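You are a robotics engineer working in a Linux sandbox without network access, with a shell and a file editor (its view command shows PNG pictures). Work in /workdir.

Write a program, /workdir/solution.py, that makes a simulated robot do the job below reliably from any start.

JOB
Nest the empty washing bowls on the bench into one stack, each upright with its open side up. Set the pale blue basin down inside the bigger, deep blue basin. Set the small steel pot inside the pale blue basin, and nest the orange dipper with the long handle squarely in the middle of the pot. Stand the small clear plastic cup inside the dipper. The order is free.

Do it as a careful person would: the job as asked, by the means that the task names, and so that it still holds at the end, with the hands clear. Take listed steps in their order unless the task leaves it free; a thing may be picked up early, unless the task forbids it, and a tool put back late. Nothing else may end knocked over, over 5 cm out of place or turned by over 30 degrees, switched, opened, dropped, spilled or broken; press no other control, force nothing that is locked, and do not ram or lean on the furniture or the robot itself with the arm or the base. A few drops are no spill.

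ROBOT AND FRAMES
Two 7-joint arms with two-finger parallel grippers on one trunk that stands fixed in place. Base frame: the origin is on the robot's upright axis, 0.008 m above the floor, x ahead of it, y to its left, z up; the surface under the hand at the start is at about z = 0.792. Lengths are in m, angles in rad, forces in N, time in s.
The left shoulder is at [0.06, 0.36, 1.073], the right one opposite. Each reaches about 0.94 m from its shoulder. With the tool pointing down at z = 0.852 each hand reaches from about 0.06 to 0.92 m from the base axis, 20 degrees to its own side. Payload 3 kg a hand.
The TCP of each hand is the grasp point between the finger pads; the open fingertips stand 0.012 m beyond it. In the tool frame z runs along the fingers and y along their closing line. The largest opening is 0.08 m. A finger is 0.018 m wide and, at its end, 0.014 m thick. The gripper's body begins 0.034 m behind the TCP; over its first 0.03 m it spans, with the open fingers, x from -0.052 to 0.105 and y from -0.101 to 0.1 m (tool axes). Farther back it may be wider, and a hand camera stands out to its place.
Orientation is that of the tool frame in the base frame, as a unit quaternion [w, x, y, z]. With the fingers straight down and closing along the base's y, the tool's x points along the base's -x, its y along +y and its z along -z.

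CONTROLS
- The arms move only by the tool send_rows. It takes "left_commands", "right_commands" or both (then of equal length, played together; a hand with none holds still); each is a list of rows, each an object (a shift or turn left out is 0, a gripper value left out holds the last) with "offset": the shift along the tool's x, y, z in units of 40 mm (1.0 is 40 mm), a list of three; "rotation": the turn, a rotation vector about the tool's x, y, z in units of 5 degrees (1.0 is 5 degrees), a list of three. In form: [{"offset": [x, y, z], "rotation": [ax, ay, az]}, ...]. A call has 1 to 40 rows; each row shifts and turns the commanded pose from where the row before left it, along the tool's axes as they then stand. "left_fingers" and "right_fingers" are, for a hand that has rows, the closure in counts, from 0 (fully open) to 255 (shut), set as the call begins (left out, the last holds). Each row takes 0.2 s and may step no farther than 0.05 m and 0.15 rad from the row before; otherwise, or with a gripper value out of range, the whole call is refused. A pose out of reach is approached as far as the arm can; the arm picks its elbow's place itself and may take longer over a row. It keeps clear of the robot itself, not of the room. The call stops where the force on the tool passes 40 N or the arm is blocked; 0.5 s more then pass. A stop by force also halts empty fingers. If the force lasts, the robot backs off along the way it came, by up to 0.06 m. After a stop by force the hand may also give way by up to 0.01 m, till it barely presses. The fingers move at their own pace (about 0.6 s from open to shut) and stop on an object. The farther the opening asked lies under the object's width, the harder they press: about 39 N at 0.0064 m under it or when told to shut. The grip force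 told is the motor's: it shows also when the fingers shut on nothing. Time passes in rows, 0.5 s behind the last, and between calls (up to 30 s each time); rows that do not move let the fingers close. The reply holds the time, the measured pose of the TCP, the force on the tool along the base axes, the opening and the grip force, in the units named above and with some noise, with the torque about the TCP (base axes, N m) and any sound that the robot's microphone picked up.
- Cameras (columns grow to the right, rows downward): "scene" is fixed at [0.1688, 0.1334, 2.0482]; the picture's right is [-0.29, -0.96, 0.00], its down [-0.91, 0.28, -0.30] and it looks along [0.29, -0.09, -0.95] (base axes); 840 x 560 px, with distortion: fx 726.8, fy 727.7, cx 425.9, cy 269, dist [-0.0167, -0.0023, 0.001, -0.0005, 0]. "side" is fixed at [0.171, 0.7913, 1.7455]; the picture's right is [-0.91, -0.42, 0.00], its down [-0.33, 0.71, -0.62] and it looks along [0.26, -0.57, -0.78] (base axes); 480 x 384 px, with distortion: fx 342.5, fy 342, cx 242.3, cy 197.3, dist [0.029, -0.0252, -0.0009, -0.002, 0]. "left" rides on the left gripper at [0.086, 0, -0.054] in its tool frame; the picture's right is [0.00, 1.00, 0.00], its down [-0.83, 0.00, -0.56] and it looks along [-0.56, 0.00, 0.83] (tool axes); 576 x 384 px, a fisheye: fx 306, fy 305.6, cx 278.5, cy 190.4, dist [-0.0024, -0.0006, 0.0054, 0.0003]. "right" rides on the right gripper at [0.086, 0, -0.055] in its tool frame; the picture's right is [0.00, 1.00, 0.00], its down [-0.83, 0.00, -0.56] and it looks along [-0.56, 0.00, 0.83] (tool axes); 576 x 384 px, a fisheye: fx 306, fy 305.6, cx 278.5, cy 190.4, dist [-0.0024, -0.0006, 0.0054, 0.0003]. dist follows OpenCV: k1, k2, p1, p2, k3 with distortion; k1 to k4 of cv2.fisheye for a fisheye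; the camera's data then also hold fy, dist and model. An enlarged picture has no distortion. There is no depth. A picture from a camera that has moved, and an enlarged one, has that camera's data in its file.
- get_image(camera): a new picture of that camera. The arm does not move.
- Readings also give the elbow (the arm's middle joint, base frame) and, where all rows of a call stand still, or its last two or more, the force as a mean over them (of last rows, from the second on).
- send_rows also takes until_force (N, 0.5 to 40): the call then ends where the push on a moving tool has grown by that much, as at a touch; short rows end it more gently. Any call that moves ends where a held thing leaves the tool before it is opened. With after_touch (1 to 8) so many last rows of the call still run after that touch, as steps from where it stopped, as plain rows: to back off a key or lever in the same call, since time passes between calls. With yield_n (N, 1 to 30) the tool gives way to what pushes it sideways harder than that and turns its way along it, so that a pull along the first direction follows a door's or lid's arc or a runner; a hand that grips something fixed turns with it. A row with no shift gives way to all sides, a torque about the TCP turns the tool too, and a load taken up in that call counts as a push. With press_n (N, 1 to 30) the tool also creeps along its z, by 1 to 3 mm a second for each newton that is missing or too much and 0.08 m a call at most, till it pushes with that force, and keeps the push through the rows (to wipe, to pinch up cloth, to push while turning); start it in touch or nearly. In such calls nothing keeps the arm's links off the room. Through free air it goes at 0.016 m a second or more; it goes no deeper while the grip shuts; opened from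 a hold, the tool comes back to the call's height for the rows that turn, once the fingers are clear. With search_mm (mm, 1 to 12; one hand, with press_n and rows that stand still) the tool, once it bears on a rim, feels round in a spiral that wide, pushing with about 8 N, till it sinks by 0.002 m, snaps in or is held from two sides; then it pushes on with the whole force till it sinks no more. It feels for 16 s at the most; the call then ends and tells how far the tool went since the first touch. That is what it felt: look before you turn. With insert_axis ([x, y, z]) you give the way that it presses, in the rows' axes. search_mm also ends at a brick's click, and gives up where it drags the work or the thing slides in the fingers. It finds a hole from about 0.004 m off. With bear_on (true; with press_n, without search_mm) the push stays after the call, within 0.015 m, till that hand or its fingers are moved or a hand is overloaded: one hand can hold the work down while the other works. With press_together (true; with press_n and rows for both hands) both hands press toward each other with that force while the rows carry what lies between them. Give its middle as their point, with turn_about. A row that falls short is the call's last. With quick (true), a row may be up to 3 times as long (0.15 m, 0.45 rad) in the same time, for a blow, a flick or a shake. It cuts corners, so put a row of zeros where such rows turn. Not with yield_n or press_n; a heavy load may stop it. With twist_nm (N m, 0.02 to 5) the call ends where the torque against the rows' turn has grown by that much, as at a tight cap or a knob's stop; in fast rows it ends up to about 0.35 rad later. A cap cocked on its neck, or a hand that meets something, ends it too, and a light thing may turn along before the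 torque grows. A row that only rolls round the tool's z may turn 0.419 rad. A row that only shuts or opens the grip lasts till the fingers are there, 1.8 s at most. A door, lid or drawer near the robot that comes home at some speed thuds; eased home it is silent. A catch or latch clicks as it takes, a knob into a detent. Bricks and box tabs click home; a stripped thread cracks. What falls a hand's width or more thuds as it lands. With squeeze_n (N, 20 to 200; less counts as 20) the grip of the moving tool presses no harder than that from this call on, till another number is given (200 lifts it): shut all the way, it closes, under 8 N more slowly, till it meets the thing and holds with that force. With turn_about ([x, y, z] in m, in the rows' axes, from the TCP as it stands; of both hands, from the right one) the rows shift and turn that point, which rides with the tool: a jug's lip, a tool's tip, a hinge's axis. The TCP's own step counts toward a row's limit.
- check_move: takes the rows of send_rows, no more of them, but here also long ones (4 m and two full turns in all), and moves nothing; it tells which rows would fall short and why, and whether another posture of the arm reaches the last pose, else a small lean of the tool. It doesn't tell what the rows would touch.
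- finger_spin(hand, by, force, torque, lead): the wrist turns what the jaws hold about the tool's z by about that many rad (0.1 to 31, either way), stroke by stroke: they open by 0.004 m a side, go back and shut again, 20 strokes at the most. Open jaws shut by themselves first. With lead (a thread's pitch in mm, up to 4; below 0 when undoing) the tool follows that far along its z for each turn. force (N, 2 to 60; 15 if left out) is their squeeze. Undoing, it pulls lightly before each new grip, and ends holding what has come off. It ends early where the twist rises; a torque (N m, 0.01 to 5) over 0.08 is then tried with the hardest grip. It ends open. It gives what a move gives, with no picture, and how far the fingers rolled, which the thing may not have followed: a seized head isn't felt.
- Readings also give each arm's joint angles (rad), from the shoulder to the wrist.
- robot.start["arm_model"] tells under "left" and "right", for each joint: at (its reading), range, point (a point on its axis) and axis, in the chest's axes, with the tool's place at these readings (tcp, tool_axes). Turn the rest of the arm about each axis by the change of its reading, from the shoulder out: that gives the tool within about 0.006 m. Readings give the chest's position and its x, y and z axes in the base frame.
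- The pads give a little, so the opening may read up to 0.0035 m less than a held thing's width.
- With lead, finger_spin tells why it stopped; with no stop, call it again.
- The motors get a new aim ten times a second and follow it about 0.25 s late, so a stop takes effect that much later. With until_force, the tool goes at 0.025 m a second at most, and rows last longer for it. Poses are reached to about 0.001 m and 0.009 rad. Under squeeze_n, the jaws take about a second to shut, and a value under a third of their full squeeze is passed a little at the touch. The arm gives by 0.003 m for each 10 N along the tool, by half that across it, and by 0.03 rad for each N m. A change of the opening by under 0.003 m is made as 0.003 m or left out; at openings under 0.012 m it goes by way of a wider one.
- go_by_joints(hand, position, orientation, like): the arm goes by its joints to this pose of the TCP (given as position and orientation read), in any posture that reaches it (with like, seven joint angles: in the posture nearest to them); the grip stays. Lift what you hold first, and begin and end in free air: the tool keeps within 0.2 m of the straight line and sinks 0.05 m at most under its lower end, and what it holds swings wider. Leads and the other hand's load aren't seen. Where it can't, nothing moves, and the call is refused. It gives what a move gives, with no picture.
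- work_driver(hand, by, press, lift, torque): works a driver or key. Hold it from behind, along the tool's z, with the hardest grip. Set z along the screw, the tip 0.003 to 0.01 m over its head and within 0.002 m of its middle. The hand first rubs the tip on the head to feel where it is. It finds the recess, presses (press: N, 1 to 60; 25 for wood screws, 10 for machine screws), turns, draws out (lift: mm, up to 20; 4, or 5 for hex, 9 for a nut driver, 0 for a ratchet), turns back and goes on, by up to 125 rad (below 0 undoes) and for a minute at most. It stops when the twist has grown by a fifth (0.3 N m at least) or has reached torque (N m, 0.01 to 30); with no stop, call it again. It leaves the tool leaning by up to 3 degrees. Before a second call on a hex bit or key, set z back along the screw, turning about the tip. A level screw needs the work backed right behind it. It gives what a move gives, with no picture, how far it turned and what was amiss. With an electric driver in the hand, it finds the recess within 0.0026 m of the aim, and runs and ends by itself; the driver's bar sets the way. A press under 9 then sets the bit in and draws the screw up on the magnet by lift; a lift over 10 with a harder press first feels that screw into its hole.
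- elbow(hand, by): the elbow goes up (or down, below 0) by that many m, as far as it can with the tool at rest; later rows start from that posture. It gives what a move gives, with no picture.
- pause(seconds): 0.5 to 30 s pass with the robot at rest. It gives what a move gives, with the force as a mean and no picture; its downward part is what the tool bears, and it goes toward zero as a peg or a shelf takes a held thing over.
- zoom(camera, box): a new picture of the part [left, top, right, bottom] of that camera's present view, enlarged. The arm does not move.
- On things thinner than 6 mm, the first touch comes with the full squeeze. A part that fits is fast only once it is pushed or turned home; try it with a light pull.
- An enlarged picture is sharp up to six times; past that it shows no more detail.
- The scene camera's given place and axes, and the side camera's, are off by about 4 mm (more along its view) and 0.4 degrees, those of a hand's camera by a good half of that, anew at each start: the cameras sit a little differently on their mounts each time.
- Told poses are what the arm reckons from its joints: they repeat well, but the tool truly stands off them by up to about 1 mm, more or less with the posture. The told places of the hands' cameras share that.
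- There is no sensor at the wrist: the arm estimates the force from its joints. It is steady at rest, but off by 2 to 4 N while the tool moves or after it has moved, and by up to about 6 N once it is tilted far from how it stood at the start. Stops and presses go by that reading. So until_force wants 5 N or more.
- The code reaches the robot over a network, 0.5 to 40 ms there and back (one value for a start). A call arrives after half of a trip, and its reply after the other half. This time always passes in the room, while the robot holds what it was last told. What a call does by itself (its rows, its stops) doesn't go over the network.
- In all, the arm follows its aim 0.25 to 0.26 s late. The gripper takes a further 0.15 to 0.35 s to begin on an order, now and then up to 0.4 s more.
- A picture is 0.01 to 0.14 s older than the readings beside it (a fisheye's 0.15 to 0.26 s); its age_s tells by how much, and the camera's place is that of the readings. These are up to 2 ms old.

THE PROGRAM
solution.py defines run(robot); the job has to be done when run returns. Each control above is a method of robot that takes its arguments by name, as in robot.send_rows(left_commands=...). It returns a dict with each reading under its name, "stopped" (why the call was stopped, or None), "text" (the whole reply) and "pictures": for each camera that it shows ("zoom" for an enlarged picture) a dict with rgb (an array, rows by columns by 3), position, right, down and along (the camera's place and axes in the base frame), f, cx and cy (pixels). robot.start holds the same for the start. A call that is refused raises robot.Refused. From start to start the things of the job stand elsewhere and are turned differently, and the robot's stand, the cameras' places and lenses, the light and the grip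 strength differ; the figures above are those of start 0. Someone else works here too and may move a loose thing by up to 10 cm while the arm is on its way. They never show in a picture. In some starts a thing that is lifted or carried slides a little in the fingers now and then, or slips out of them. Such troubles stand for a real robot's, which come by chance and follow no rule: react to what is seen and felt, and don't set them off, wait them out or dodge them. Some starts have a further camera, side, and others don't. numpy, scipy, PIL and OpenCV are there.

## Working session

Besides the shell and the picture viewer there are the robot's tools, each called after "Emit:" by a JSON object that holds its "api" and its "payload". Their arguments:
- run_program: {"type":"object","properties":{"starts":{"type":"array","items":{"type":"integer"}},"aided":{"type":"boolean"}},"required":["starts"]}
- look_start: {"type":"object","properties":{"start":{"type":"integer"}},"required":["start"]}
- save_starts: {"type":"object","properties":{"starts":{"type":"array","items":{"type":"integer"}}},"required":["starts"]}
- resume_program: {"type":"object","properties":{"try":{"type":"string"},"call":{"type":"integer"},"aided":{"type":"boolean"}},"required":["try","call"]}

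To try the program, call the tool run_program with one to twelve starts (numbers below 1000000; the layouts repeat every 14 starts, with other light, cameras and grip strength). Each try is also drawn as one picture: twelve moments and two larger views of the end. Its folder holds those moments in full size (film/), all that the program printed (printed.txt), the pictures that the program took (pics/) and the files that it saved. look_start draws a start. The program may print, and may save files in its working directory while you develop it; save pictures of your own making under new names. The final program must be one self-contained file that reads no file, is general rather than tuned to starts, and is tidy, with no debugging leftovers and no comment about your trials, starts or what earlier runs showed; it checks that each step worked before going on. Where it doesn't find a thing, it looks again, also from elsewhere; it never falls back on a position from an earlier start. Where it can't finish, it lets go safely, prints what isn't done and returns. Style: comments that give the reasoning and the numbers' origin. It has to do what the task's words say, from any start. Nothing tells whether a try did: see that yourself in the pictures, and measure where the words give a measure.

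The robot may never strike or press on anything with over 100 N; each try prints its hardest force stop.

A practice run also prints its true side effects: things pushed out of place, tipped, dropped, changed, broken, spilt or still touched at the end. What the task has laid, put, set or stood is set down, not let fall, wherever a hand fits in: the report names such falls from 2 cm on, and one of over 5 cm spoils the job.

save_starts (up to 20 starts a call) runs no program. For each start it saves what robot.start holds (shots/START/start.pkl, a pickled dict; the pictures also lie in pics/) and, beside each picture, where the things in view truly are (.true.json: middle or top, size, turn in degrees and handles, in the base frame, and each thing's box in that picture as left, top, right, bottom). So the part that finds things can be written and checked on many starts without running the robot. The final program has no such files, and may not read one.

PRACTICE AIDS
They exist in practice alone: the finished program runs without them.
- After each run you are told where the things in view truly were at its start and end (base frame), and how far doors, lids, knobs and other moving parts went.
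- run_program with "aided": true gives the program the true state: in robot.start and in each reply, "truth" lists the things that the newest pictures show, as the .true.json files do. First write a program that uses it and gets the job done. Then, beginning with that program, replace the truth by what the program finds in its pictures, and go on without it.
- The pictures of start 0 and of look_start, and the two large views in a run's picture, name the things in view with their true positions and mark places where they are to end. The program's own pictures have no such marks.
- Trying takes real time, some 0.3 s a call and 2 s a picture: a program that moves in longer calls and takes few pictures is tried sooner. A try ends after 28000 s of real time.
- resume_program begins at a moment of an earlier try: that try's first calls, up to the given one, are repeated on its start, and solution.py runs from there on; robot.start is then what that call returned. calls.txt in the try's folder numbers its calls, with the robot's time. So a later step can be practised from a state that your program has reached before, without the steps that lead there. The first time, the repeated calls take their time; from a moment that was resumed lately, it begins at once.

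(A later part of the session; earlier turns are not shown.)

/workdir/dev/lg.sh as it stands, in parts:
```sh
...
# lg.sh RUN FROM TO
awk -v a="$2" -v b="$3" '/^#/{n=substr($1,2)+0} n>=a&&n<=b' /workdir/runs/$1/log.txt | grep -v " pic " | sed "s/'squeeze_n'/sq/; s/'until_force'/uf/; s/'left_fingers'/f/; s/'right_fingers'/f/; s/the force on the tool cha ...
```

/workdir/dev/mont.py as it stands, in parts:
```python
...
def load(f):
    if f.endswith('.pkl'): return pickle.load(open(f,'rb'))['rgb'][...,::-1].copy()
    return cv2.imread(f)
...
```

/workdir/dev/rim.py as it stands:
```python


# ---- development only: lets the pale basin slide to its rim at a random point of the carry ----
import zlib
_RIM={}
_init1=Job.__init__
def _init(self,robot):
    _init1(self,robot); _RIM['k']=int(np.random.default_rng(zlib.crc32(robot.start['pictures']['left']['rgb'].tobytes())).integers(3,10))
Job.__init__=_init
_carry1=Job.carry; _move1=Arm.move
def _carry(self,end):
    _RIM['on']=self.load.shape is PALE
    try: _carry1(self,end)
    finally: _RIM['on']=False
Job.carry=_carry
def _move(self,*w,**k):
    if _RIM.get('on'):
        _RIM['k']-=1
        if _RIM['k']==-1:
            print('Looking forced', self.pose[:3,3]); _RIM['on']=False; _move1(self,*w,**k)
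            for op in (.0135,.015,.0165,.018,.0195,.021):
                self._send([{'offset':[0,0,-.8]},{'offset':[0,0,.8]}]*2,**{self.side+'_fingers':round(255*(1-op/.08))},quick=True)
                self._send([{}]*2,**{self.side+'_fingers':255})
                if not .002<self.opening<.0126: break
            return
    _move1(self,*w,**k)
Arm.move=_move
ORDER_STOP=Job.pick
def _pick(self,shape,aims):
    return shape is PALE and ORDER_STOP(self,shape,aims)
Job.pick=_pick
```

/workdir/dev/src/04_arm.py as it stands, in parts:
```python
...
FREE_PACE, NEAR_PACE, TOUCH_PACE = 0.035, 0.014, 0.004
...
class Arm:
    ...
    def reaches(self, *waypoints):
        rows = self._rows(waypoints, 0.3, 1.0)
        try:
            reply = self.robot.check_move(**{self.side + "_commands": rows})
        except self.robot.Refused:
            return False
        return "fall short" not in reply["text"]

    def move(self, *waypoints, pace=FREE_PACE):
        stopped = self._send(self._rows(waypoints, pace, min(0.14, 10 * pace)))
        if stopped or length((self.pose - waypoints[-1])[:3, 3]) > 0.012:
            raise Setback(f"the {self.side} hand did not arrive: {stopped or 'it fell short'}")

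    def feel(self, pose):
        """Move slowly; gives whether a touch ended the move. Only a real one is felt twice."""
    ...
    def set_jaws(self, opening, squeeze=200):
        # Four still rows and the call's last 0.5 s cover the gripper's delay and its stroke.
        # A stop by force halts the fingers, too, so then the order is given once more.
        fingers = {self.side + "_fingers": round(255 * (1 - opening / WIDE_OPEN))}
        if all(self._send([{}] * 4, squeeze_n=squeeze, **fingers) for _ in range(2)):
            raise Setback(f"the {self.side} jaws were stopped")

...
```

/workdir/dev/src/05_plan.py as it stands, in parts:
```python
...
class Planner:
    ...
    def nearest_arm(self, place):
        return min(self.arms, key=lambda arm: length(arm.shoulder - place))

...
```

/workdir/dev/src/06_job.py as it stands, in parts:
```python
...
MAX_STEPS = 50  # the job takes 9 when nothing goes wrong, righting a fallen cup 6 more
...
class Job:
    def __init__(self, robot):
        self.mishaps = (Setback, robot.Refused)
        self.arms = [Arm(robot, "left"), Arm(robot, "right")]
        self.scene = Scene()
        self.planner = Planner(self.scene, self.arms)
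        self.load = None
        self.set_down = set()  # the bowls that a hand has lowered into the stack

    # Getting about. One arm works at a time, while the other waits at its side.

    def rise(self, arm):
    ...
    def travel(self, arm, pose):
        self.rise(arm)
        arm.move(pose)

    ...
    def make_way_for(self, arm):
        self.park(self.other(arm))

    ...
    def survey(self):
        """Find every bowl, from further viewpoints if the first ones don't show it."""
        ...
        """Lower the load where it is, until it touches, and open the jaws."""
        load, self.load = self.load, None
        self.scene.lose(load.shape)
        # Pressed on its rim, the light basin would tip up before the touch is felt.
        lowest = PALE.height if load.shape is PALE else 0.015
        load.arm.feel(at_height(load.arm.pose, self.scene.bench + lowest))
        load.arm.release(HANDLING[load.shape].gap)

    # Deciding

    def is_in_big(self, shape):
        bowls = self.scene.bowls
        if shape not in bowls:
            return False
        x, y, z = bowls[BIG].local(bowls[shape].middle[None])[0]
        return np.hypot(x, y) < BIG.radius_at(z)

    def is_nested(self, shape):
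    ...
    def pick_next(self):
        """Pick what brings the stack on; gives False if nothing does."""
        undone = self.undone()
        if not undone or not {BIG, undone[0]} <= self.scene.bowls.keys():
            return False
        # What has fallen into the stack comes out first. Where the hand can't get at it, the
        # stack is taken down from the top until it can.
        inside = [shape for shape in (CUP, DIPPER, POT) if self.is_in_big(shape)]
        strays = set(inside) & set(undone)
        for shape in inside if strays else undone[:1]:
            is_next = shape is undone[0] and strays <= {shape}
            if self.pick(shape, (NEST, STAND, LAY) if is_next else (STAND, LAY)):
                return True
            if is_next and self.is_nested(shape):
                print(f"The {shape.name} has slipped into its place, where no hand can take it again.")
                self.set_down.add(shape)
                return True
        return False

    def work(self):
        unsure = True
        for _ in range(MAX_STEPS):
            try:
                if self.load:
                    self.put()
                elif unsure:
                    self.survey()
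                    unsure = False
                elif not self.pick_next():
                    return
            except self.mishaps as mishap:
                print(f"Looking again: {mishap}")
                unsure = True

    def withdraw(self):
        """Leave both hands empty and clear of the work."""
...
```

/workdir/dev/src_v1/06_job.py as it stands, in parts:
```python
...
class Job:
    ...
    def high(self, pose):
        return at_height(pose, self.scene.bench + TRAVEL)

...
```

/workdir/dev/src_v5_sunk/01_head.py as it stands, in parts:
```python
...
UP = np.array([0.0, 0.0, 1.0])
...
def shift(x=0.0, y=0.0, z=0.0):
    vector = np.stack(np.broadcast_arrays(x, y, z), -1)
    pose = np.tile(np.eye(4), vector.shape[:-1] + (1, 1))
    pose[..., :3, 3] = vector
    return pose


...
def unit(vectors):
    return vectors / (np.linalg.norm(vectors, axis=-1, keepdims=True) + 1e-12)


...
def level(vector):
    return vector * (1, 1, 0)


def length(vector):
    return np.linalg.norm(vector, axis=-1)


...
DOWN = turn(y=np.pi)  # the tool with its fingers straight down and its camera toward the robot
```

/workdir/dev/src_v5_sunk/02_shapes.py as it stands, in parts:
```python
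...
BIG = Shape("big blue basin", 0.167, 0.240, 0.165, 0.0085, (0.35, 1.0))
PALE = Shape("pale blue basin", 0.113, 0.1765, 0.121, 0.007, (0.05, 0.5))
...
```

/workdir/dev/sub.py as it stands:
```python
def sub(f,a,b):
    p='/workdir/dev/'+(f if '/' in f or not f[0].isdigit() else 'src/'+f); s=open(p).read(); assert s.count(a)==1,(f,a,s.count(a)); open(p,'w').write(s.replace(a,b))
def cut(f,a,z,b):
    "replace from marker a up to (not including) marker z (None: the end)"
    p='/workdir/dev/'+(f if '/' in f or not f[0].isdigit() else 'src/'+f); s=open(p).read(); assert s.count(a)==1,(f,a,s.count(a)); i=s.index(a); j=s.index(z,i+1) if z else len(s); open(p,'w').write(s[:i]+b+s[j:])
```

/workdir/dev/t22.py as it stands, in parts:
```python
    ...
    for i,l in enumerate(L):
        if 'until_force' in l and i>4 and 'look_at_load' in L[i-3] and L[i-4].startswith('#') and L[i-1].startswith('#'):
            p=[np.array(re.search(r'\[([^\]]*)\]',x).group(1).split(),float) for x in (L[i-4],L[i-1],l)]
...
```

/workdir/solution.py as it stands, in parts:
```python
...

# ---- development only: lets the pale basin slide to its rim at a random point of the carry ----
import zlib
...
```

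Emit:
{"api": "run_program", "payload": {"starts": [70,69,60,63,72], "aided": true}}

```text
start 70: the program ran to its end; ended at 219 s after 100 calls; force stops 0; side effects: none; picture: runs/045_start70/film.png
truly, at the start (base frame, m): pale blue basin middle [0.619, -0.201, 0.857], turned -88.0 degrees; big blue basin middle [0.57, 0.268, 0.881], turned -88.0 degrees; steel pot middle [0.393, -0.059, 0.818], turned -88.0 degrees; orange water dipper middle [0.404, -0.343, 0.838], turned -88.0 degrees; clear dosing cup middle [0.375, 0.568, 0.827], turned 25.0 degrees; green spout cap middle [0.846, -0.322, 1.023], turned -98.0 degrees
truly, at the end (base frame, m): pale blue basin middle [0.56, 0.233, 0.861], turned -27.0 degrees; big blue basin middle [0.563, 0.239, 0.881], turned -88.0 degrees; steel pot middle [0.393, -0.059, 0.818], turned -88.0 degrees; orange water dipper middle [0.404, -0.343, 0.838], turned -88.0 degrees; clear dosing cup middle [0.375, 0.568, 0.827], turned 25.0 degrees; crumpled tissue middle [0.555, 0.723, 0.798], its own corners [[0.564, 0.67, 0.816], [0.548, 0.648, 0.792], [0.556, 0.797, 0.792], [0.563, 0.794, 0.818]], 29% lying open; sponge middle [0.607, -0.651, 0.808]
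truly, parts that move: green bench drawer slides from 0 (shut) to 330 (open) mm: 0 at the start, 0 to 0 on the way, 0 at the end; blue bench drawer slides from 0 (shut) to 330 (open) mm: 0 at the start, 0 to 0 on the way, 0 at the end; spray bottle trigger turns from 0 (shut) to 20 (open) degrees: -0 at the start, -0 to -0 on the way, -0 at the end
pale blue basin has slid in the fingers

start 69: the program ran to its end; ended at 373 s after 174 calls; force stops 0; side effects: none; picture: runs/045_start69/film.png
truly, at the start (base frame, m): pale blue basin middle [0.593, -0.216, 0.865], turned -94.0 degrees; big blue basin middle [0.598, 0.255, 0.888], turned -94.0 degrees; steel pot middle [0.385, -0.05, 0.825], turned -94.0 degrees; orange water dipper middle [0.472, -0.502, 0.845], turned -21.0 degrees; clear dosing cup middle [0.429, 0.694, 0.834], turned -141.0 degrees; green spout cap middle [0.805, -0.362, 1.03], turned -104.0 degrees; body wash bottle middle [0.86, -0.323, 1.549], turned -94.0 degrees; washing-up liquid middle [0.805, -0.362, 0.911], turned -104.0 degrees; body wash bottle middle [0.865, -0.235, 1.549], turned -93.0 degrees
truly, at the end (base frame, m): pale blue basin middle [0.604, 0.264, 0.868], turned -73.0 degrees; big blue basin middle [0.601, 0.265, 0.888], turned -92.0 degrees; steel pot middle [0.385, -0.05, 0.825], turned -94.0 degrees; orange water dipper middle [0.472, -0.502, 0.845], turned -21.0 degrees; clear dosing cup middle [0.429, 0.694, 0.834], turned -141.0 degrees; sponge middle [0.529, -0.662, 0.815]
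truly, parts that move: green bench drawer slides from 0 (shut) to 330 (open) mm: 0 at the start, 0 to 0 on the way, 0 at the end; spray bottle trigger turns from 0 (shut) to 20 (open) degrees: -0 at the start, -0 to -0 on the way, -0 at the end; blue bench drawer slides from 0 (shut) to 330 (open) mm: 0 at the start, 0 to 0 on the way, 0 at the end
pale blue basin has slid in the fingers

start 60: the program ran to its end; ended at 292 s after 124 calls; force stops 0; side effects: big basin was pushed out of place; picture: runs/045_start60/film.png
truly, at the start (base frame, m): pale blue basin middle [0.597, -0.215, 0.858], turned -94.0 degrees; big blue basin middle [0.597, 0.256, 0.881], turned -94.0 degrees; steel pot middle [0.387, -0.051, 0.818], turned -94.0 degrees; orange water dipper middle [0.368, -0.543, 0.839], turned -136.0 degrees; clear dosing cup middle [0.489, 0.722, 0.828], turned 30.0 degrees; conditioner bottle middle [0.895, 0.124, 1.548], turned -95.0 degrees; toilet roll middle [0.92, -0.018, 1.499], turned -105.0 degrees; green spout cap middle [0.81, -0.359, 1.024], turned -104.0 degrees; cream cleaner middle [0.903, 0.251, 1.562], turned -91.0 degrees
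truly, at the end (base frame, m): pale blue basin middle [0.557, 0.23, 0.862], turned -92.0 degrees; big blue basin middle [0.567, 0.206, 0.881], turned -86.0 degrees; steel pot middle [0.387, -0.051, 0.818], turned -94.0 degrees; orange water dipper middle [0.368, -0.543, 0.839], turned -136.0 degrees; clear dosing cup middle [0.489, 0.722, 0.828], turned 30.0 degrees; sponge middle [0.538, -0.662, 0.809]; crumpled tissue middle [0.624, 0.632, 0.799], its own corners [[0.628, 0.579, 0.817], [0.61, 0.558, 0.793], [0.634, 0.705, 0.793], [0.64, 0.702, 0.819]], 29% lying open
truly, parts that move: spray bottle trigger turns from 0 (shut) to 20 (open) degrees: -0 at the start, -0 to -0 on the way, -0 at the end
pale blue basin has slid in the fingers

start 63: the program ran to its end; ended at 220 s after 100 calls; force stops 0; side effects: none; picture: runs/045_start63/film.png
truly, at the start (base frame, m): pale blue basin middle [0.64, -0.316, 0.868], turned -87.0 degrees; big blue basin middle [0.588, 0.152, 0.891], turned -87.0 degrees; steel pot middle [0.413, -0.177, 0.828], turned -87.0 degrees; orange water dipper middle [0.426, -0.46, 0.848], turned -87.0 degrees; clear dosing cup middle [0.532, 0.498, 0.837], turned 132.0 degrees; green spout cap middle [0.868, -0.436, 1.033], turned -97.0 degrees
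truly, at the end (base frame, m): pale blue basin middle [0.532, 0.125, 0.871], turned -75.0 degrees; big blue basin middle [0.551, 0.128, 0.891], turned -90.0 degrees; steel pot middle [0.413, -0.177, 0.828], turned -87.0 degrees; orange water dipper middle [0.426, -0.46, 0.848], turned -87.0 degrees; clear dosing cup middle [0.532, 0.498, 0.837], turned 132.0 degrees; crumpled tissue middle [0.563, 0.73, 0.808], its own corners [[0.573, 0.677, 0.826], [0.557, 0.654, 0.802], [0.565, 0.803, 0.802], [0.572, 0.801, 0.828]], 29% lying open
truly, parts that move: yellow bench drawer slides from 0 (shut) to 330 (open) mm: 0 at the start, 0 to 0 on the way, 0 at the end; spray bottle trigger turns from 0 (shut) to 20 (open) degrees: -0 at the start, -0 to -0 on the way, -0 at the end
pale blue basin has slid in the fingers

start 72: the program ran to its end; ended at 121 s after 77 calls; force stops 0; side effects: none; picture: runs/045_start72/film.png
truly, at the start (base frame, m): pale blue basin middle [0.646, -0.244, 0.862], turned -85.0 degrees; big blue basin middle [0.573, 0.222, 0.885], turned -85.0 degrees; steel pot middle [0.413, -0.115, 0.822], turned -85.0 degrees; orange water dipper middle [0.44, -0.397, 0.842], turned -85.0 degrees; clear dosing cup middle [0.471, 0.654, 0.831], turned 90.0 degrees
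truly, at the end (base frame, m): pale blue basin middle [0.574, 0.221, 0.866], turned -19.0 degrees; big blue basin middle [0.573, 0.224, 0.885], turned -84.0 degrees; steel pot middle [0.413, -0.115, 0.822], turned -85.0 degrees; orange water dipper middle [0.44, -0.397, 0.842], turned -85.0 degrees; clear dosing cup middle [0.471, 0.654, 0.831], turned 90.0 degrees; crumpled tissue middle [0.522, 0.797, 0.803], its own corners [[0.534, 0.744, 0.82], [0.52, 0.721, 0.796], [0.52, 0.871, 0.796], [0.527, 0.868, 0.822]], 29% lying open
truly, parts that move: yellow bench drawer slides from 0 (shut) to 330 (open) mm: 0 at the start, 0 to 0 on the way, 0 at the end; green bench drawer slides from 0 (shut) to 330 (open) mm: 0 at the start, 0 to 0 on the way, 0 at the end
```

```bash
cd /workdir && cat > dev/t23.py <<'E'
import glob,re,numpy as np,collections
C=collections.Counter(); n=0
for f in sorted(glob.glob('/workdir/runs/*/log.txt')):
    s=open(f).read(); P=[np.array(m.split(),float) for m in re.findall(r'(?:track|find) big bl at \[([^\]]*)\]',s)]
    if len(P)<2: continue
    n+=1
    d=np.hypot(*(P[-1]-P[0])[:2])
    hook='development only' in open(f.replace('log.txt','solution.py')).read()
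    if d>.015: print(f.split('/')[-2],round(d,3),'hook' if hook else 'NATURAL',end='; ')
    for m in set(re.findall(r'again: the ([a-z ]*) (?:has been moved|is not where it was$)',s,re.M)): C[m]+=1
print('\n',n,C)
E
python dev/t23.py
```

```text
015_start28 0.071 hook; 022_start33 0.021 NATURAL; 041_start73 0.414 NATURAL; 043_start60 0.016 hook; 043_start69 0.086 hook; 043_start70 0.07 hook; 043_start73 0.06 hook; 044_start60 0.023 hook; 044_start61 0.022 hook; 044_start73 0.062 hook; 045_start60 0.057 hook; 045_start63 0.044 hook; 045_start70 0.03 hook; 
 112 Counter({'clear cup': 10, 'orange dipper': 9, 'steel pot': 8})
```

```bash
cd /workdir/dev && python - <<'E'
from sub import *
sub('06_job.py','''into the stack

    # Getting''','''into the stack
        self.shoved = False  # whether a mishap with the pale basin may have shifted the big one

    # Getting''')
sub('06_job.py','''    # Deciding
''','''    def draw_back(self):
        """Slide the big basin back to its place, with the shut fingers hooked behind its rim."""
        self.shoved, big = False, self.scene.bowls[BIG]
        way = level(self.scene.first_seen[BIG].place - big.place)
        # Shut, the fingers are some 28 mm across; their tips go 2 cm under the rim.
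        start, end = (shift(*big.place + (big.scale * (BIG.rim - BIG.lip) - 0.014 + step) * unit(way)
                            + (big.scale * BIG.height - 0.008) * UP) @ DOWN
                      for step in (-0.015, length(way)))
        arm, above = self.planner.nearest_arm(end[:3, 3]), self.planner.high(start)
        if length(way) > 0.03 and arm.reaches(above, start, end):
            self.make_way_for(arm)
            self.travel(arm, above)
            arm.set_jaws(0)
            if not arm.feel(start):
                arm.move(end, pace=TOUCH_PACE)
            self.survey()

    # Deciding
''')
sub('06_job.py','''        # What has fallen into the stack comes''','''        if self.shoved and PALE not in undone:
            self.draw_back()
            return True
        # What has fallen into the stack comes''')
sub('06_job.py','''        for _ in range(MAX_STEPS):
            try:
                if self.load:
''','''        for _ in range(MAX_STEPS):
            carried = self.load and self.load.shape
            try:
                if carried:
''')
sub('06_job.py','''{mishap}")
                unsure = True
''','''{mishap}")
                unsure = True
                self.shoved |= carried is PALE
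''')
E
cd ..; dev/build.sh wrap rim
```

```text
(no output)
```

Emit:
{"api": "run_program", "payload": {"starts": [60,63,73], "aided": true}}

```text
start 60: the program ran to its end; ended at 258 s after 122 calls; force stops 0; side effects: pale basin was dropped, not set down; pale blue basin was let fall 8 cm into its place; picture: runs/046_start60/film.png
truly, at the start (base frame, m): pale blue basin middle [0.597, -0.215, 0.858], turned -94.0 degrees; big blue basin middle [0.597, 0.256, 0.881], turned -94.0 degrees; steel pot middle [0.387, -0.051, 0.818], turned -94.0 degrees; orange water dipper middle [0.368, -0.543, 0.839], turned -136.0 degrees; clear dosing cup middle [0.489, 0.722, 0.828], turned 30.0 degrees; conditioner bottle middle [0.895, 0.124, 1.548], turned -95.0 degrees; toilet roll middle [0.92, -0.018, 1.499], turned -105.0 degrees; green spout cap middle [0.81, -0.359, 1.024], turned -104.0 degrees; cream cleaner middle [0.903, 0.251, 1.562], turned -91.0 degrees
truly, at the end (base frame, m): pale blue basin middle [0.592, 0.256, 0.862], turned -92.0 degrees; big blue basin middle [0.603, 0.269, 0.881], turned -99.0 degrees; steel pot middle [0.387, -0.051, 0.818], turned -94.0 degrees; orange water dipper middle [0.368, -0.543, 0.839], turned -136.0 degrees; clear dosing cup middle [0.489, 0.722, 0.828], turned 30.0 degrees; sponge middle [0.538, -0.662, 0.809]; crumpled tissue middle [0.624, 0.632, 0.799], its own corners [[0.628, 0.579, 0.817], [0.61, 0.558, 0.793], [0.634, 0.705, 0.793], [0.64, 0.702, 0.819]], 29% lying open
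#99 FELL basin tilt 0 r 0.01 up 0.07 m 0.73  err [0.3 0.5 1.4]

start 63: the program ran to its end; ended at 473 s after 183 calls; force stops 0; side effects: none; picture: runs/046_start63/film.png
truly, at the start (base frame, m): pale blue basin middle [0.64, -0.316, 0.868], turned -87.0 degrees; big blue basin middle [0.588, 0.152, 0.891], turned -87.0 degrees; steel pot middle [0.413, -0.177, 0.828], turned -87.0 degrees; orange water dipper middle [0.426, -0.46, 0.848], turned -87.0 degrees; clear dosing cup middle [0.532, 0.498, 0.837], turned 132.0 degrees; green spout cap middle [0.868, -0.436, 1.033], turned -97.0 degrees
truly, at the end (base frame, m): pale blue basin middle [0.589, 0.162, 0.872], turned -18.0 degrees; big blue basin middle [0.599, 0.161, 0.891], turned -90.0 degrees; steel pot middle [0.413, -0.177, 0.828], turned -87.0 degrees; orange water dipper middle [0.426, -0.46, 0.848], turned -87.0 degrees; clear dosing cup middle [0.532, 0.498, 0.837], turned 132.0 degrees; crumpled tissue middle [0.563, 0.73, 0.808], its own corners [[0.573, 0.677, 0.826], [0.557, 0.654, 0.802], [0.565, 0.803, 0.802], [0.572, 0.801, 0.828]], 29% lying open
truly, parts that move: spray bottle trigger turns from 0 (shut) to 20 (open) degrees: -0 at the start, -0 to -0 on the way, -0 at the end; green bench drawer slides from 0 (shut) to 330 (open) mm: 0 at the start, 0 to 0 on the way, 0 at the end
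pale blue basin has slid in the fingers

start 73: the program ran to its end; ended at 257 s after 149 calls; force stops 0; side effects: none; picture: runs/046_start73/film.png
truly, at the start (base frame, m): pale blue basin middle [0.65, -0.141, 0.856], turned -86.0 degrees; big blue basin middle [0.526, 0.369, 0.879], turned -1.0 degrees; steel pot middle [0.419, -0.008, 0.817], turned -86.0 degrees; orange water dipper middle [0.441, -0.291, 0.837], turned -86.0 degrees; clear dosing cup middle [0.304, 0.786, 0.826], turned 54.0 degrees; green spout cap middle [0.881, -0.254, 1.022], turned -96.0 degrees
truly, at the end (base frame, m): pale blue basin middle [0.528, 0.364, 0.86], turned -18.0 degrees; big blue basin middle [0.529, 0.357, 0.879], turned -3.0 degrees; steel pot middle [0.419, -0.008, 0.817], turned -86.0 degrees; orange water dipper middle [0.441, -0.291, 0.837], turned -86.0 degrees; clear dosing cup middle [0.304, 0.786, 0.826], turned 54.0 degrees; crumpled tissue middle [0.552, 0.774, 0.797], its own corners [[0.564, 0.721, 0.815], [0.549, 0.698, 0.791], [0.552, 0.847, 0.791], [0.558, 0.845, 0.817]], 29% lying open; sponge middle [0.654, -0.592, 0.807]
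truly, parts that move: spray bottle trigger turns from 0 (shut) to 20 (open) degrees: -0 at the start, -0 to -0 on the way, -0 at the end; green bench drawer slides from 0 (shut) to 330 (open) mm: 0 at the start, 0 to 0 on the way, 0 at the end; blue bench drawer slides from 0 (shut) to 330 (open) mm: 0 at the start, 0 to 0 on the way, 0 at the end
pale blue basin has slid in the fingers
```

```bash
cd /workdir/dev && python - <<'E'
from sub import *
cut('06_job.py','        # Shut, the fingers are some','        arm, above =','''        # The fingertips go 2 cm under the rim, which then meets a finger where it is 26 mm thick.
        hook = big.place + big.scale * ((BIG.rim - BIG.lip - 0.026) * unit(way)
                                        + (BIG.height - 0.008) * UP)
        start, end = shift(*hook - 0.01 * unit(way)) @ DOWN, shift(*hook + way) @ DOWN
''')
E
cd ..; dev/build.sh wrap
```

```text
(no output)
```

Emit:
{"api": "run_program", "payload": {"starts": [74,76,77,78,79,80,81,82,83,84,85,86], "aided": true}}

```text
start 74: the program ran to its end; ended at 312 s after 189 calls; force stops 0; side effects: none; picture: runs/047_start74/film.png
truly, at the start (base frame, m): pale blue basin middle [0.597, -0.215, 0.858], turned -94.0 degrees; big blue basin middle [0.597, 0.256, 0.881], turned -94.0 degrees; steel pot middle [0.387, -0.051, 0.818], turned -94.0 degrees; orange water dipper middle [0.368, -0.543, 0.839], turned -136.0 degrees; clear dosing cup middle [0.489, 0.722, 0.828], turned 30.0 degrees; green spout cap middle [0.81, -0.359, 1.024], turned -104.0 degrees
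truly, at the end (base frame, m): pale blue basin middle [0.601, 0.257, 0.862], turned -49.0 degrees; big blue basin middle [0.597, 0.256, 0.881], turned -94.0 degrees; steel pot middle [0.619, 0.275, 0.826], turned -76.0 degrees; orange water dipper middle [0.575, 0.244, 0.851], turned -144.0 degrees; clear dosing cup middle [0.619, 0.276, 0.844], turned 29.0 degrees; sponge middle [0.538, -0.662, 0.809]; crumpled tissue middle [0.624, 0.632, 0.799], its own corners [[0.628, 0.579, 0.817], [0.61, 0.558, 0.793], [0.634, 0.705, 0.793], [0.64, 0.702, 0.819]], 29% lying open
truly, parts that move: green bench drawer slides from 0 (shut) to 330 (open) mm: 0 at the start, 0 to 0 on the way, 0 at the end; yellow bench drawer slides from 0 (shut) to 330 (open) mm: 0 at the start, 0 to 0 on the way, 0 at the end
steel pot is not where it was

start 76: the program ran to its end; ended at 247 s after 157 calls; force stops 0; side effects: none; picture: runs/047_start76/film.png
truly, at the start (base frame, m): pale blue basin middle [0.619, -0.177, 0.872], turned -86.0 degrees; big blue basin middle [0.556, 0.29, 0.895], turned -86.0 degrees; steel pot middle [0.389, -0.043, 0.832], turned -86.0 degrees; orange water dipper middle [0.409, -0.325, 0.852], turned -86.0 degrees; clear dosing cup middle [0.427, 0.758, 0.841], turned -58.0 degrees; green spout cap middle [0.85, -0.291, 1.037], turned -96.0 degrees; body wash bottle middle [0.898, -0.239, 1.549], turned -86.0 degrees; body wash bottle middle [0.891, -0.151, 1.549], turned -85.0 degrees; cream cleaner middle [0.906, -0.358, 1.565], turned -86.0 degrees
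truly, at the end (base frame, m): pale blue basin middle [0.553, 0.292, 0.876], turned -24.0 degrees; big blue basin middle [0.556, 0.29, 0.895], turned -86.0 degrees; steel pot middle [0.57, 0.314, 0.84], turned -82.0 degrees; orange water dipper middle [0.548, 0.267, 0.864], turned -112.0 degrees; clear dosing cup middle [0.568, 0.316, 0.857], turned -54.0 degrees; crumpled tissue middle [0.529, 0.724, 0.813], its own corners [[0.54, 0.672, 0.83], [0.524, 0.649, 0.806], [0.528, 0.798, 0.806], [0.535, 0.795, 0.832]], 29% lying open; sponge middle [0.621, -0.628, 0.822]
truly, parts that move: green bench drawer slides from 0 (shut) to 330 (open) mm: 0 at the start, 0 to 0 on the way, 0 at the end; blue bench drawer slides from 0 (shut) to 330 (open) mm: 0 at the start, 0 to 0 on the way, 0 at the end; yellow bench drawer slides from 0 (shut) to 330 (open) mm: 0 at the start, 0 to 0 on the way, 0 at the end

start 77: the program ran to its end; ended at 306 s after 189 calls; force stops 0; side effects: none; picture: runs/047_start77/film.png
truly, at the start (base frame, m): pale blue basin middle [0.64, -0.316, 0.868], turned -87.0 degrees; big blue basin middle [0.588, 0.152, 0.891], turned -87.0 degrees; steel pot middle [0.413, -0.177, 0.828], turned -87.0 degrees; orange water dipper middle [0.426, -0.46, 0.848], turned -87.0 degrees; clear dosing cup middle [0.532, 0.498, 0.837], turned 132.0 degrees; green spout cap middle [0.868, -0.436, 1.033], turned -97.0 degrees; toilet roll middle [0.929, 0.116, 1.507], turned -99.0 degrees; toilet roll middle [0.935, -0.016, 1.507], turned -88.0 degrees; cream cleaner middle [0.916, -0.361, 1.564], turned -88.0 degrees; conditioner bottle middle [0.889, 0.254, 1.562], turned -89.0 degrees
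truly, at the end (base frame, m): pale blue basin middle [0.59, 0.153, 0.871], turned -43.0 degrees; big blue basin middle [0.588, 0.152, 0.891], turned -87.0 degrees; steel pot middle [0.609, 0.172, 0.836], turned -87.0 degrees; orange water dipper middle [0.567, 0.141, 0.86], turned -144.0 degrees; clear dosing cup middle [0.609, 0.175, 0.853], turned 99.0 degrees; crumpled tissue middle [0.563, 0.73, 0.808], its own corners [[0.573, 0.677, 0.826], [0.557, 0.654, 0.802], [0.565, 0.803, 0.802], [0.572, 0.801, 0.828]], 29% lying open
truly, parts that move: yellow bench drawer slides from 0 (shut) to 330 (open) mm: 0 at the start, 0 to 0 on the way, 0 at the end
orange dipper is not where it was

start 78: the program ran to its end; ended at 329 s after 202 calls; force stops 0; side effects: none; picture: runs/047_start78/film.png
truly, at the start (base frame, m): pale blue basin middle [0.61, -0.215, 0.862], turned -88.0 degrees; big blue basin middle [0.567, 0.254, 0.885], turned -88.0 degrees; steel pot middle [0.386, -0.072, 0.823], turned -88.0 degrees; orange water dipper middle [0.394, -0.355, 0.843], turned -88.0 degrees; clear dosing cup middle [0.49, 0.669, 0.832], turned 25.0 degrees
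truly, at the end (base frame, m): pale blue basin middle [0.569, 0.255, 0.866], turned -28.0 degrees; big blue basin middle [0.567, 0.254, 0.885], turned -88.0 degrees; steel pot middle [0.585, 0.275, 0.831], turned -84.0 degrees; orange water dipper middle [0.557, 0.229, 0.855], turned -121.0 degrees; clear dosing cup middle [0.585, 0.276, 0.848], turned 19.0 degrees; crumpled tissue middle [0.557, 0.694, 0.803], its own corners [[0.566, 0.641, 0.821], [0.55, 0.618, 0.797], [0.56, 0.767, 0.797], [0.567, 0.765, 0.823]], 29% lying open; sponge middle [0.592, -0.666, 0.813]
truly, parts that move: green bench drawer slides from 0 (shut) to 330 (open) mm: 0 at the start, 0 to 0 on the way, 0 at the end; blue bench drawer slides from 0 (shut) to 330 (open) mm: 0 at the start, 0 to 0 on the way, 0 at the end; yellow bench drawer slides from 0 (shut) to 330 (open) mm: 0 at the start, 0 to 0 on the way, 0 at the end; spray bottle trigger turns from 0 (shut) to 20 (open) degrees: -0 at the start, -0 to -0 on the way, -0 at the end
#136 FELL dipper tilt 30 r 0.50 up 0.04 m 0.74  err [-0.3  0.2  1.3]

start 79: the program ran to its end; ended at 359 s after 162 calls; force stops 0; side effects: steel pot tipped; steel pot on the floor; steel pot was dropped, not set down; steel pot was let fall 76 cm into its place; picture: runs/047_start79/film.png
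truly, at the start (base frame, m): pale blue basin middle [0.609, -0.209, 0.865], turned -91.0 degrees; big blue basin middle [0.587, 0.262, 0.888], turned -91.0 degrees; steel pot middle [0.332, -0.068, 0.825], turned -1.0 degrees; orange water dipper middle [0.387, -0.338, 0.845], turned -91.0 degrees; clear dosing cup middle [0.427, 0.679, 0.834], turned -127.0 degrees; green spout cap middle [0.829, -0.342, 1.03], turned -101.0 degrees
truly, at the end (base frame, m): pale blue basin middle [0.592, 0.262, 0.868], turned -31.0 degrees; big blue basin middle [0.587, 0.262, 0.888], turned -91.0 degrees; steel pot middle [0.164, -0.196, 0.06], turned -83.0 degrees; orange water dipper middle [0.387, -0.338, 0.845], turned -91.0 degrees; clear dosing cup middle [0.427, 0.679, 0.834], turned -127.0 degrees; sponge middle [0.571, -0.658, 0.815]; crumpled tissue middle [0.597, 0.684, 0.805], its own corners [[0.604, 0.631, 0.823], [0.587, 0.609, 0.799], [0.603, 0.758, 0.799], [0.61, 0.754, 0.825]], 29% lying open
truly, parts that move: blue bench drawer slides from 0 (shut) to 330 (open) mm: 0 at the start, 0 to 0 on the way, 0 at the end; green bench drawer slides from 0 (shut) to 330 (open) mm: 0 at the start, 0 to 0 on the way, -0 at the end; yellow bench drawer slides from 0 (shut) to 330 (open) mm: 0 at the start, 0 to 0 on the way, 0 at the end
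#112 FELL pot tilt 142 r 0.62 up -0.74 m 0.52  err [225.3 -90.7 846.5] | #160 FELL pot tilt 143 r 0.62 up -0.74 m 0.68  err [224.1 -89.6 800.4] | Not done: the steel pot is not nested in the pale blue basin. | Not done: the orange dipper is not nested in the steel pot. | Not done: the clear cup is not nested in the orange dipper.

start 80: the program ran to its end; ended at 250 s after 157 calls; force stops 0; side effects: none; picture: runs/047_start80/film.png
truly, at the start (base frame, m): pale blue basin middle [0.603, -0.115, 0.864], turned -86.0 degrees; big blue basin middle [0.542, 0.352, 0.887], turned -86.0 degrees; steel pot middle [0.374, 0.02, 0.824], turned -86.0 degrees; orange water dipper middle [0.393, -0.263, 0.844], turned -86.0 degrees; clear dosing cup middle [0.325, 0.711, 0.833], turned 15.0 degrees; green spout cap middle [0.834, -0.23, 1.029], turned -96.0 degrees
truly, at the end (base frame, m): pale blue basin middle [0.538, 0.351, 0.868], turned -8.0 degrees; big blue basin middle [0.542, 0.352, 0.887], turned -86.0 degrees; steel pot middle [0.553, 0.374, 0.832], turned -81.0 degrees; orange water dipper middle [0.532, 0.325, 0.856], turned -112.0 degrees; clear dosing cup middle [0.553, 0.376, 0.849], turned 16.0 degrees; crumpled tissue middle [0.518, 0.749, 0.804], its own corners [[0.529, 0.697, 0.822], [0.514, 0.674, 0.798], [0.518, 0.823, 0.798], [0.525, 0.82, 0.824]], 29% lying open; sponge middle [0.603, -0.566, 0.814]
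truly, parts that move: green bench drawer slides from 0 (shut) to 330 (open) mm: 0 at the start, 0 to 0 on the way, 0 at the end; yellow bench drawer slides from 0 (shut) to 330 (open) mm: 0 at the start, 0 to 0 on the way, 0 at the end

start 81: the program ran to its end; ended at 249 s after 157 calls; force stops 0; side effects: none; picture: runs/047_start81/film.png
truly, at the start (base frame, m): pale blue basin middle [0.656, -0.189, 0.864], turned -92.0 degrees; big blue basin middle [0.643, 0.282, 0.887], turned -92.0 degrees; steel pot middle [0.441, -0.031, 0.825], turned -92.0 degrees; orange water dipper middle [0.431, -0.314, 0.845], turned -92.0 degrees; clear dosing cup middle [0.576, 0.646, 0.834], turned -46.0 degrees
truly, at the end (base frame, m): pale blue basin middle [0.641, 0.288, 0.868], turned -45.0 degrees; big blue basin middle [0.643, 0.282, 0.887], turned -92.0 degrees; steel pot middle [0.658, 0.307, 0.833], turned -92.0 degrees; orange water dipper middle [0.631, 0.261, 0.857], turned -117.0 degrees; clear dosing cup middle [0.654, 0.31, 0.85], turned -45.0 degrees; sponge middle [0.609, -0.638, 0.815]
truly, parts that move: green bench drawer slides from 0 (shut) to 330 (open) mm: 0 at the start, 0 to 0 on the way, 0 at the end; yellow bench drawer slides from 0 (shut) to 330 (open) mm: 0 at the start, 0 to 0 on the way, 0 at the end

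start 82: the program ran to its end; ended at 301 s after 182 calls; force stops 0; side effects: none; picture: runs/047_start82/film.png
truly, at the start (base frame, m): pale blue basin middle [0.613, -0.168, 0.872], turned -89.0 degrees; big blue basin middle [0.578, 0.301, 0.895], turned -89.0 degrees; steel pot middle [0.391, -0.021, 0.832], turned -89.0 degrees; orange water dipper middle [0.394, -0.304, 0.852], turned -89.0 degrees; clear dosing cup middle [0.473, 0.616, 0.841], turned 61.0 degrees; conditioner bottle middle [0.884, 0.231, 1.558], turned -91.0 degrees; green spout cap middle [0.836, -0.296, 1.037], turned -99.0 degrees
truly, at the end (base frame, m): pale blue basin middle [0.582, 0.303, 0.876], turned -17.0 degrees; big blue basin middle [0.578, 0.301, 0.895], turned -89.0 degrees; steel pot middle [0.597, 0.323, 0.84], turned -91.0 degrees; orange water dipper middle [0.578, 0.274, 0.864], turned -110.0 degrees; clear dosing cup middle [0.593, 0.328, 0.857], turned 63.0 degrees; sponge middle [0.588, -0.618, 0.822]; crumpled tissue middle [0.576, 0.718, 0.812], its own corners [[0.584, 0.665, 0.83], [0.567, 0.643, 0.806], [0.58, 0.791, 0.806], [0.587, 0.788, 0.832]], 29% lying open
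truly, parts that move: green bench drawer slides from 0 (shut) to 330 (open) mm: 0 at the start, 0 to 0 on the way, 0 at the end; blue bench drawer slides from 0 (shut) to 330 (open) mm: 0 at the start, 0 to 0 on the way, 0 at the end; yellow bench drawer slides from 0 (shut) to 330 (open) mm: 0 at the start, 0 to 0 on the way, 0 at the end
orange dipper is not where it was

start 83: the program ran to its end; ended at 268 s after 163 calls; force stops 0; side effects: none; picture: runs/047_start83/film.png
truly, at the start (base frame, m): pale blue basin middle [0.593, -0.216, 0.865], turned -94.0 degrees; big blue basin middle [0.598, 0.255, 0.888], turned -94.0 degrees; steel pot middle [0.385, -0.05, 0.825], turned -94.0 degrees; orange water dipper middle [0.472, -0.502, 0.845], turned -21.0 degrees; clear dosing cup middle [0.429, 0.694, 0.834], turned -141.0 degrees; green spout cap middle [0.804, -0.362, 1.03], turned -104.0 degrees
truly, at the end (base frame, m): pale blue basin middle [0.606, 0.259, 0.868], turned -64.0 degrees; big blue basin middle [0.598, 0.255, 0.888], turned -94.0 degrees; steel pot middle [0.623, 0.278, 0.833], turned -78.0 degrees; orange water dipper middle [0.579, 0.248, 0.857], turned -148.0 degrees; clear dosing cup middle [0.624, 0.276, 0.85], turned -142.0 degrees; sponge middle [0.529, -0.662, 0.815]
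truly, parts that move: green bench drawer slides from 0 (shut) to 330 (open) mm: 0 at the start, 0 to 0 on the way, 0 at the end; blue bench drawer slides from 0 (shut) to 330 (open) mm: 0 at the start, 0 to 0 on the way, 0 at the end; yellow bench drawer slides from 0 (shut) to 330 (open) mm: 0 at the start, 0 to 0 on the way, 0 at the end

start 84: the program ran to its end; ended at 336 s after 204 calls; force stops 0; side effects: none; picture: runs/047_start84/film.png
truly, at the start (base frame, m): pale blue basin middle [0.619, -0.201, 0.857], turned -88.0 degrees; big blue basin middle [0.57, 0.268, 0.881], turned -88.0 degrees; steel pot middle [0.393, -0.059, 0.818], turned -88.0 degrees; orange water dipper middle [0.404, -0.343, 0.838], turned -88.0 degrees; clear dosing cup middle [0.375, 0.568, 0.827], turned 25.0 degrees; green spout cap middle [0.846, -0.322, 1.023], turned -98.0 degrees; body wash bottle middle [0.891, -0.163, 1.546], turned -87.0 degrees; toilet roll middle [0.92, -0.025, 1.5], turned -88.0 degrees
truly, at the end (base frame, m): pale blue basin middle [0.572, 0.272, 0.861], turned -27.0 degrees; big blue basin middle [0.57, 0.268, 0.881], turned -88.0 degrees; steel pot middle [0.587, 0.292, 0.826], turned -70.0 degrees; orange water dipper middle [0.56, 0.246, 0.85], turned -118.0 degrees; clear dosing cup middle [0.583, 0.296, 0.843], turned 20.0 degrees; crumpled tissue middle [0.555, 0.723, 0.798], its own corners [[0.564, 0.67, 0.816], [0.548, 0.648, 0.792], [0.556, 0.797, 0.792], [0.563, 0.794, 0.818]], 29% lying open; sponge middle [0.607, -0.651, 0.808]
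truly, parts that move: spray bottle trigger turns from 0 (shut) to 20 (open) degrees: -0 at the start, -0 to -0 on the way, -0 at the end
#138 FELL dipper tilt 30 r 0.47 up 0.03 m 0.73  err [-0.4  0.7  1.7]

start 85: the program ran to its end; ended at 446 s after 280 calls; force stops 0; side effects: none; picture: runs/047_start85/film.png
truly, at the start (base frame, m): pale blue basin middle [0.65, -0.328, 0.868], turned -95.0 degrees; big blue basin middle [0.737, 0.19, 0.891], turned -4.0 degrees; steel pot middle [0.445, -0.158, 0.828], turned -95.0 degrees; orange water dipper middle [0.419, -0.44, 0.848], turned -95.0 degrees; clear dosing cup middle [0.64, 0.562, 0.837], turned 118.0 degrees; green spout cap middle [0.859, -0.478, 1.033], turned -105.0 degrees
truly, at the end (base frame, m): pale blue basin middle [0.74, 0.188, 0.872], turned -88.0 degrees; big blue basin middle [0.737, 0.19, 0.891], turned -4.0 degrees; steel pot middle [0.762, 0.204, 0.836], turned -96.0 degrees; orange water dipper middle [0.727, 0.163, 0.86], turned -127.0 degrees; clear dosing cup middle [0.759, 0.206, 0.853], turned 117.0 degrees; sponge middle [0.579, -0.773, 0.818]
truly, parts that move: green bench drawer slides from 0 (shut) to 330 (open) mm: 0 at the start, 0 to 0 on the way, 0 at the end; spray bottle trigger turns from 0 (shut) to 20 (open) degrees: -0 at the start, -0 to -0 on the way, -0 at the end
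PUT orange dipper stand | #180 FELL dipper tilt 30 r 0.53 up 0.04 m 0.73  err [-0.6  0.4  0.3] | PUT orange dipper stand

start 86: the program ran to its end; ended at 228 s after 115 calls; force stops 0; side effects: steel pot tipped; steel pot on the floor; steel pot was dropped, not set down; picture: runs/047_start86/film.png
truly, at the start (base frame, m): pale blue basin middle [0.646, -0.243, 0.862], turned -85.0 degrees; big blue basin middle [0.573, 0.222, 0.885], turned -85.0 degrees; steel pot middle [0.413, -0.114, 0.822], turned -85.0 degrees; orange water dipper middle [0.44, -0.397, 0.842], turned -85.0 degrees; clear dosing cup middle [0.471, 0.654, 0.831], turned 90.0 degrees; green spout cap middle [0.88, -0.352, 1.027], turned -95.0 degrees
truly, at the end (base frame, m): pale blue basin middle [0.573, 0.221, 0.866], turned -39.0 degrees; big blue basin middle [0.573, 0.222, 0.885], turned -85.0 degrees; steel pot middle [0.208, -0.203, 0.048], turned -79.0 degrees; orange water dipper middle [0.44, -0.397, 0.842], turned -85.0 degrees; clear dosing cup middle [0.471, 0.654, 0.831], turned 90.0 degrees; crumpled tissue middle [0.522, 0.797, 0.803], its own corners [[0.534, 0.745, 0.82], [0.519, 0.721, 0.796], [0.52, 0.871, 0.796], [0.527, 0.868, 0.822]], 29% lying open
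truly, parts that move: green bench drawer slides from 0 (shut) to 330 (open) mm: 0 at the start, 0 to 0 on the way, 0 at the end; yellow bench drawer slides from 0 (shut) to 330 (open) mm: 0 at the start, 0 to 0 on the way, 0 at the end
#113 FELL pot tilt 154 r 0.56 up -0.75 m 0.65  err [ 225.3 -141.5  810. ] | Not done: the steel pot is not nested in the pale blue basin. | Not done: the orange dipper is not nested in the steel pot. | Not done: the clear cup is not nested in the orange dipper.
```

```bash
cd /workdir; for s in 79 86; do echo == $s; grep -A28 -m1 "PICK steel" runs/047_start$s/log.txt | grep -v " pic \|search\|check" | sed "s/'squeeze_n'/sq/; s/'until_force'/uf/; s/'left_fingers'/f/; s/the force on the tool changed.*/TOUCH/; s/  */ /g; s/ J \[.*//" | cut -c1-170 | head -17; done
```

```text
== 79
 PICK steel pot left az -150 z [ 0.04 0.02 -1. ] x [-0.5 0.87 -0. ] rel [ 0.04 0.02 -1. ]
#64 t95.5 l n4 {sq: 200, f: 159} [0.605 0.338 1.08 ] F [0.5, 0.3, 1.2] op 0.0304 0.2
#65 t99.2 l n16 [ 0.274 -0.101 1.079] F [0.6, 1.1, 2.0] op 0.0304 0.0
 track steel at [ 0.331 -0.067 0.802] tilt 0.0 s 0.983 m 0.79 | err [-1.1 0.7 2.8] truetilt 0 (0.2s)
#68 t103.8 l n14 [ 0.274 -0.101 0.886] F [0.5, 1.3, 0.2] op 0.0304 0.0
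 track steel at [ 0.331 -0.067 0.802] tilt 0.0 s 0.983 m 0.79 | err [-0.9 0.6 2.7] truetilt 0 (0.4s)
#71 t106.0 l n1 [ 0.273 -0.1 0.886] F [1.2, 0.2, 0.3] op 0.0304 0.0
 shows steel pot 0.79 (0.0s)
#72 t109.2 l n13 {uf: 6} [ 0.275 -0.1 0.836] F [0.3, -0.5, 1.8] op 0.0304 0.0
#73 t110.9 l n4 {sq: 200, f: 255} [ 0.275 -0.1 0.836] F [-0.1, 0.5, 2.0] op 0.0044 33.0
#74 t112.0 l n3 [ 0.275 -0.1 0.866] F [0.5, 0.4, -3.3] op 0.0044 33.2
 look_at_load steel at [ 0.333 -0.069 0.831] tilt 1.9 s 0.983 m 0.63 | err [1.4 0.5 0.6] truetilt 1 tcp r,z 0.0641 0.0375 (0.2s)
#78 t114.6 l n18 [ 0.29 -0.081 0.982] F [0.9, 1.3, 0.4] op 0.0 22.9 STOP stopped in row 5 (left hand): the held thing left the tool; the commanded pose is now the measure
Looking again: the left hand did not arrive: stopped in row 5 (left hand): the held thing left the tool; the commanded pose is now the measured one
 look_at_load SETBACK the steel pot is not in the fingers
Looking again: the steel pot is not in the fingers
#79 t116.7 l n8 [ 0.29 -0.081 1.08 ] F [0.2, 0.4, 0.5] op 0.0 23.0
== 86
 PICK steel pot left az -150 z [ 0.04 0.02 -1. ] x [-0.5 0.87 -0. ] rel [ 0.04 0.02 -1. ]
#65 t98.0 l n4 {sq: 200, f: 159} [0.592 0.297 1.078] F [0.6, 0.9, -0.8] op 0.0297 0.0
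#66 t101.5 l n15 [ 0.352 -0.15 1.078] F [0.7, 2.9, -0.1] op 0.0297 0.0
 track steel at [ 0.41 -0.113 0.797] tilt 0.0 s 0.982 m 0.79 | err [-3. 1.4 1.2] truetilt 0 (0.2s)
#69 t106.3 l n15 [ 0.35 -0.146 0.882] F [-0.4, 0.3, 0.5] op 0.0297 0.0
 track steel at [ 0.411 -0.113 0.797] tilt 0.0 s 0.982 m 0.76 | err [-1.9 1.4 1.3] truetilt 0 (0.4s)
#72 t108.5 l n1 [ 0.354 -0.146 0.881] F [1.1, 0.4, -0.6] op 0.0297 0.0
 shows steel pot 0.77 (0.0s)
#73 t111.7 l n13 {uf: 6} [ 0.356 -0.145 0.832] F [0.1, 1.3, 0.6] op 0.0297 0.0
#74 t113.4 l n4 {sq: 200, f: 255} [ 0.356 -0.145 0.832] F [1.0, 1.4, -0.1] op 0.003 42.7
#75 t114.6 l n3 [ 0.356 -0.145 0.862] F [0.1, 0.7, -4.4] op 0.003 43.3
 look_at_load steel at [ 0.414 -0.115 0.826] tilt 1.5 s 0.982 m 0.58 | err [ 2.5 2.6 -0.8] truetilt 1 tcp r,z 0.0646 0.0371 (0.2s)
#79 t117.7 l n18 [ 0.37 -0.12 1.03] F [-1.3, 0.8, -0.8] op 0.0 33.3 STOP stopped in row 7 (left hand): the held thing left the tool; the commanded pose is now the measure
Looking again: the left hand did not arrive: stopped in row 7 (left hand): the held thing left the tool; the commanded pose is now the measured one
 look_at_load SETBACK the steel pot is not in the fingers
Looking again: the steel pot is not in the fingers
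#80 t119.0 l n4 [ 0.37 -0.12 1.078] F [0.9, 1.1, -0.3] op 0.0 33.5
```

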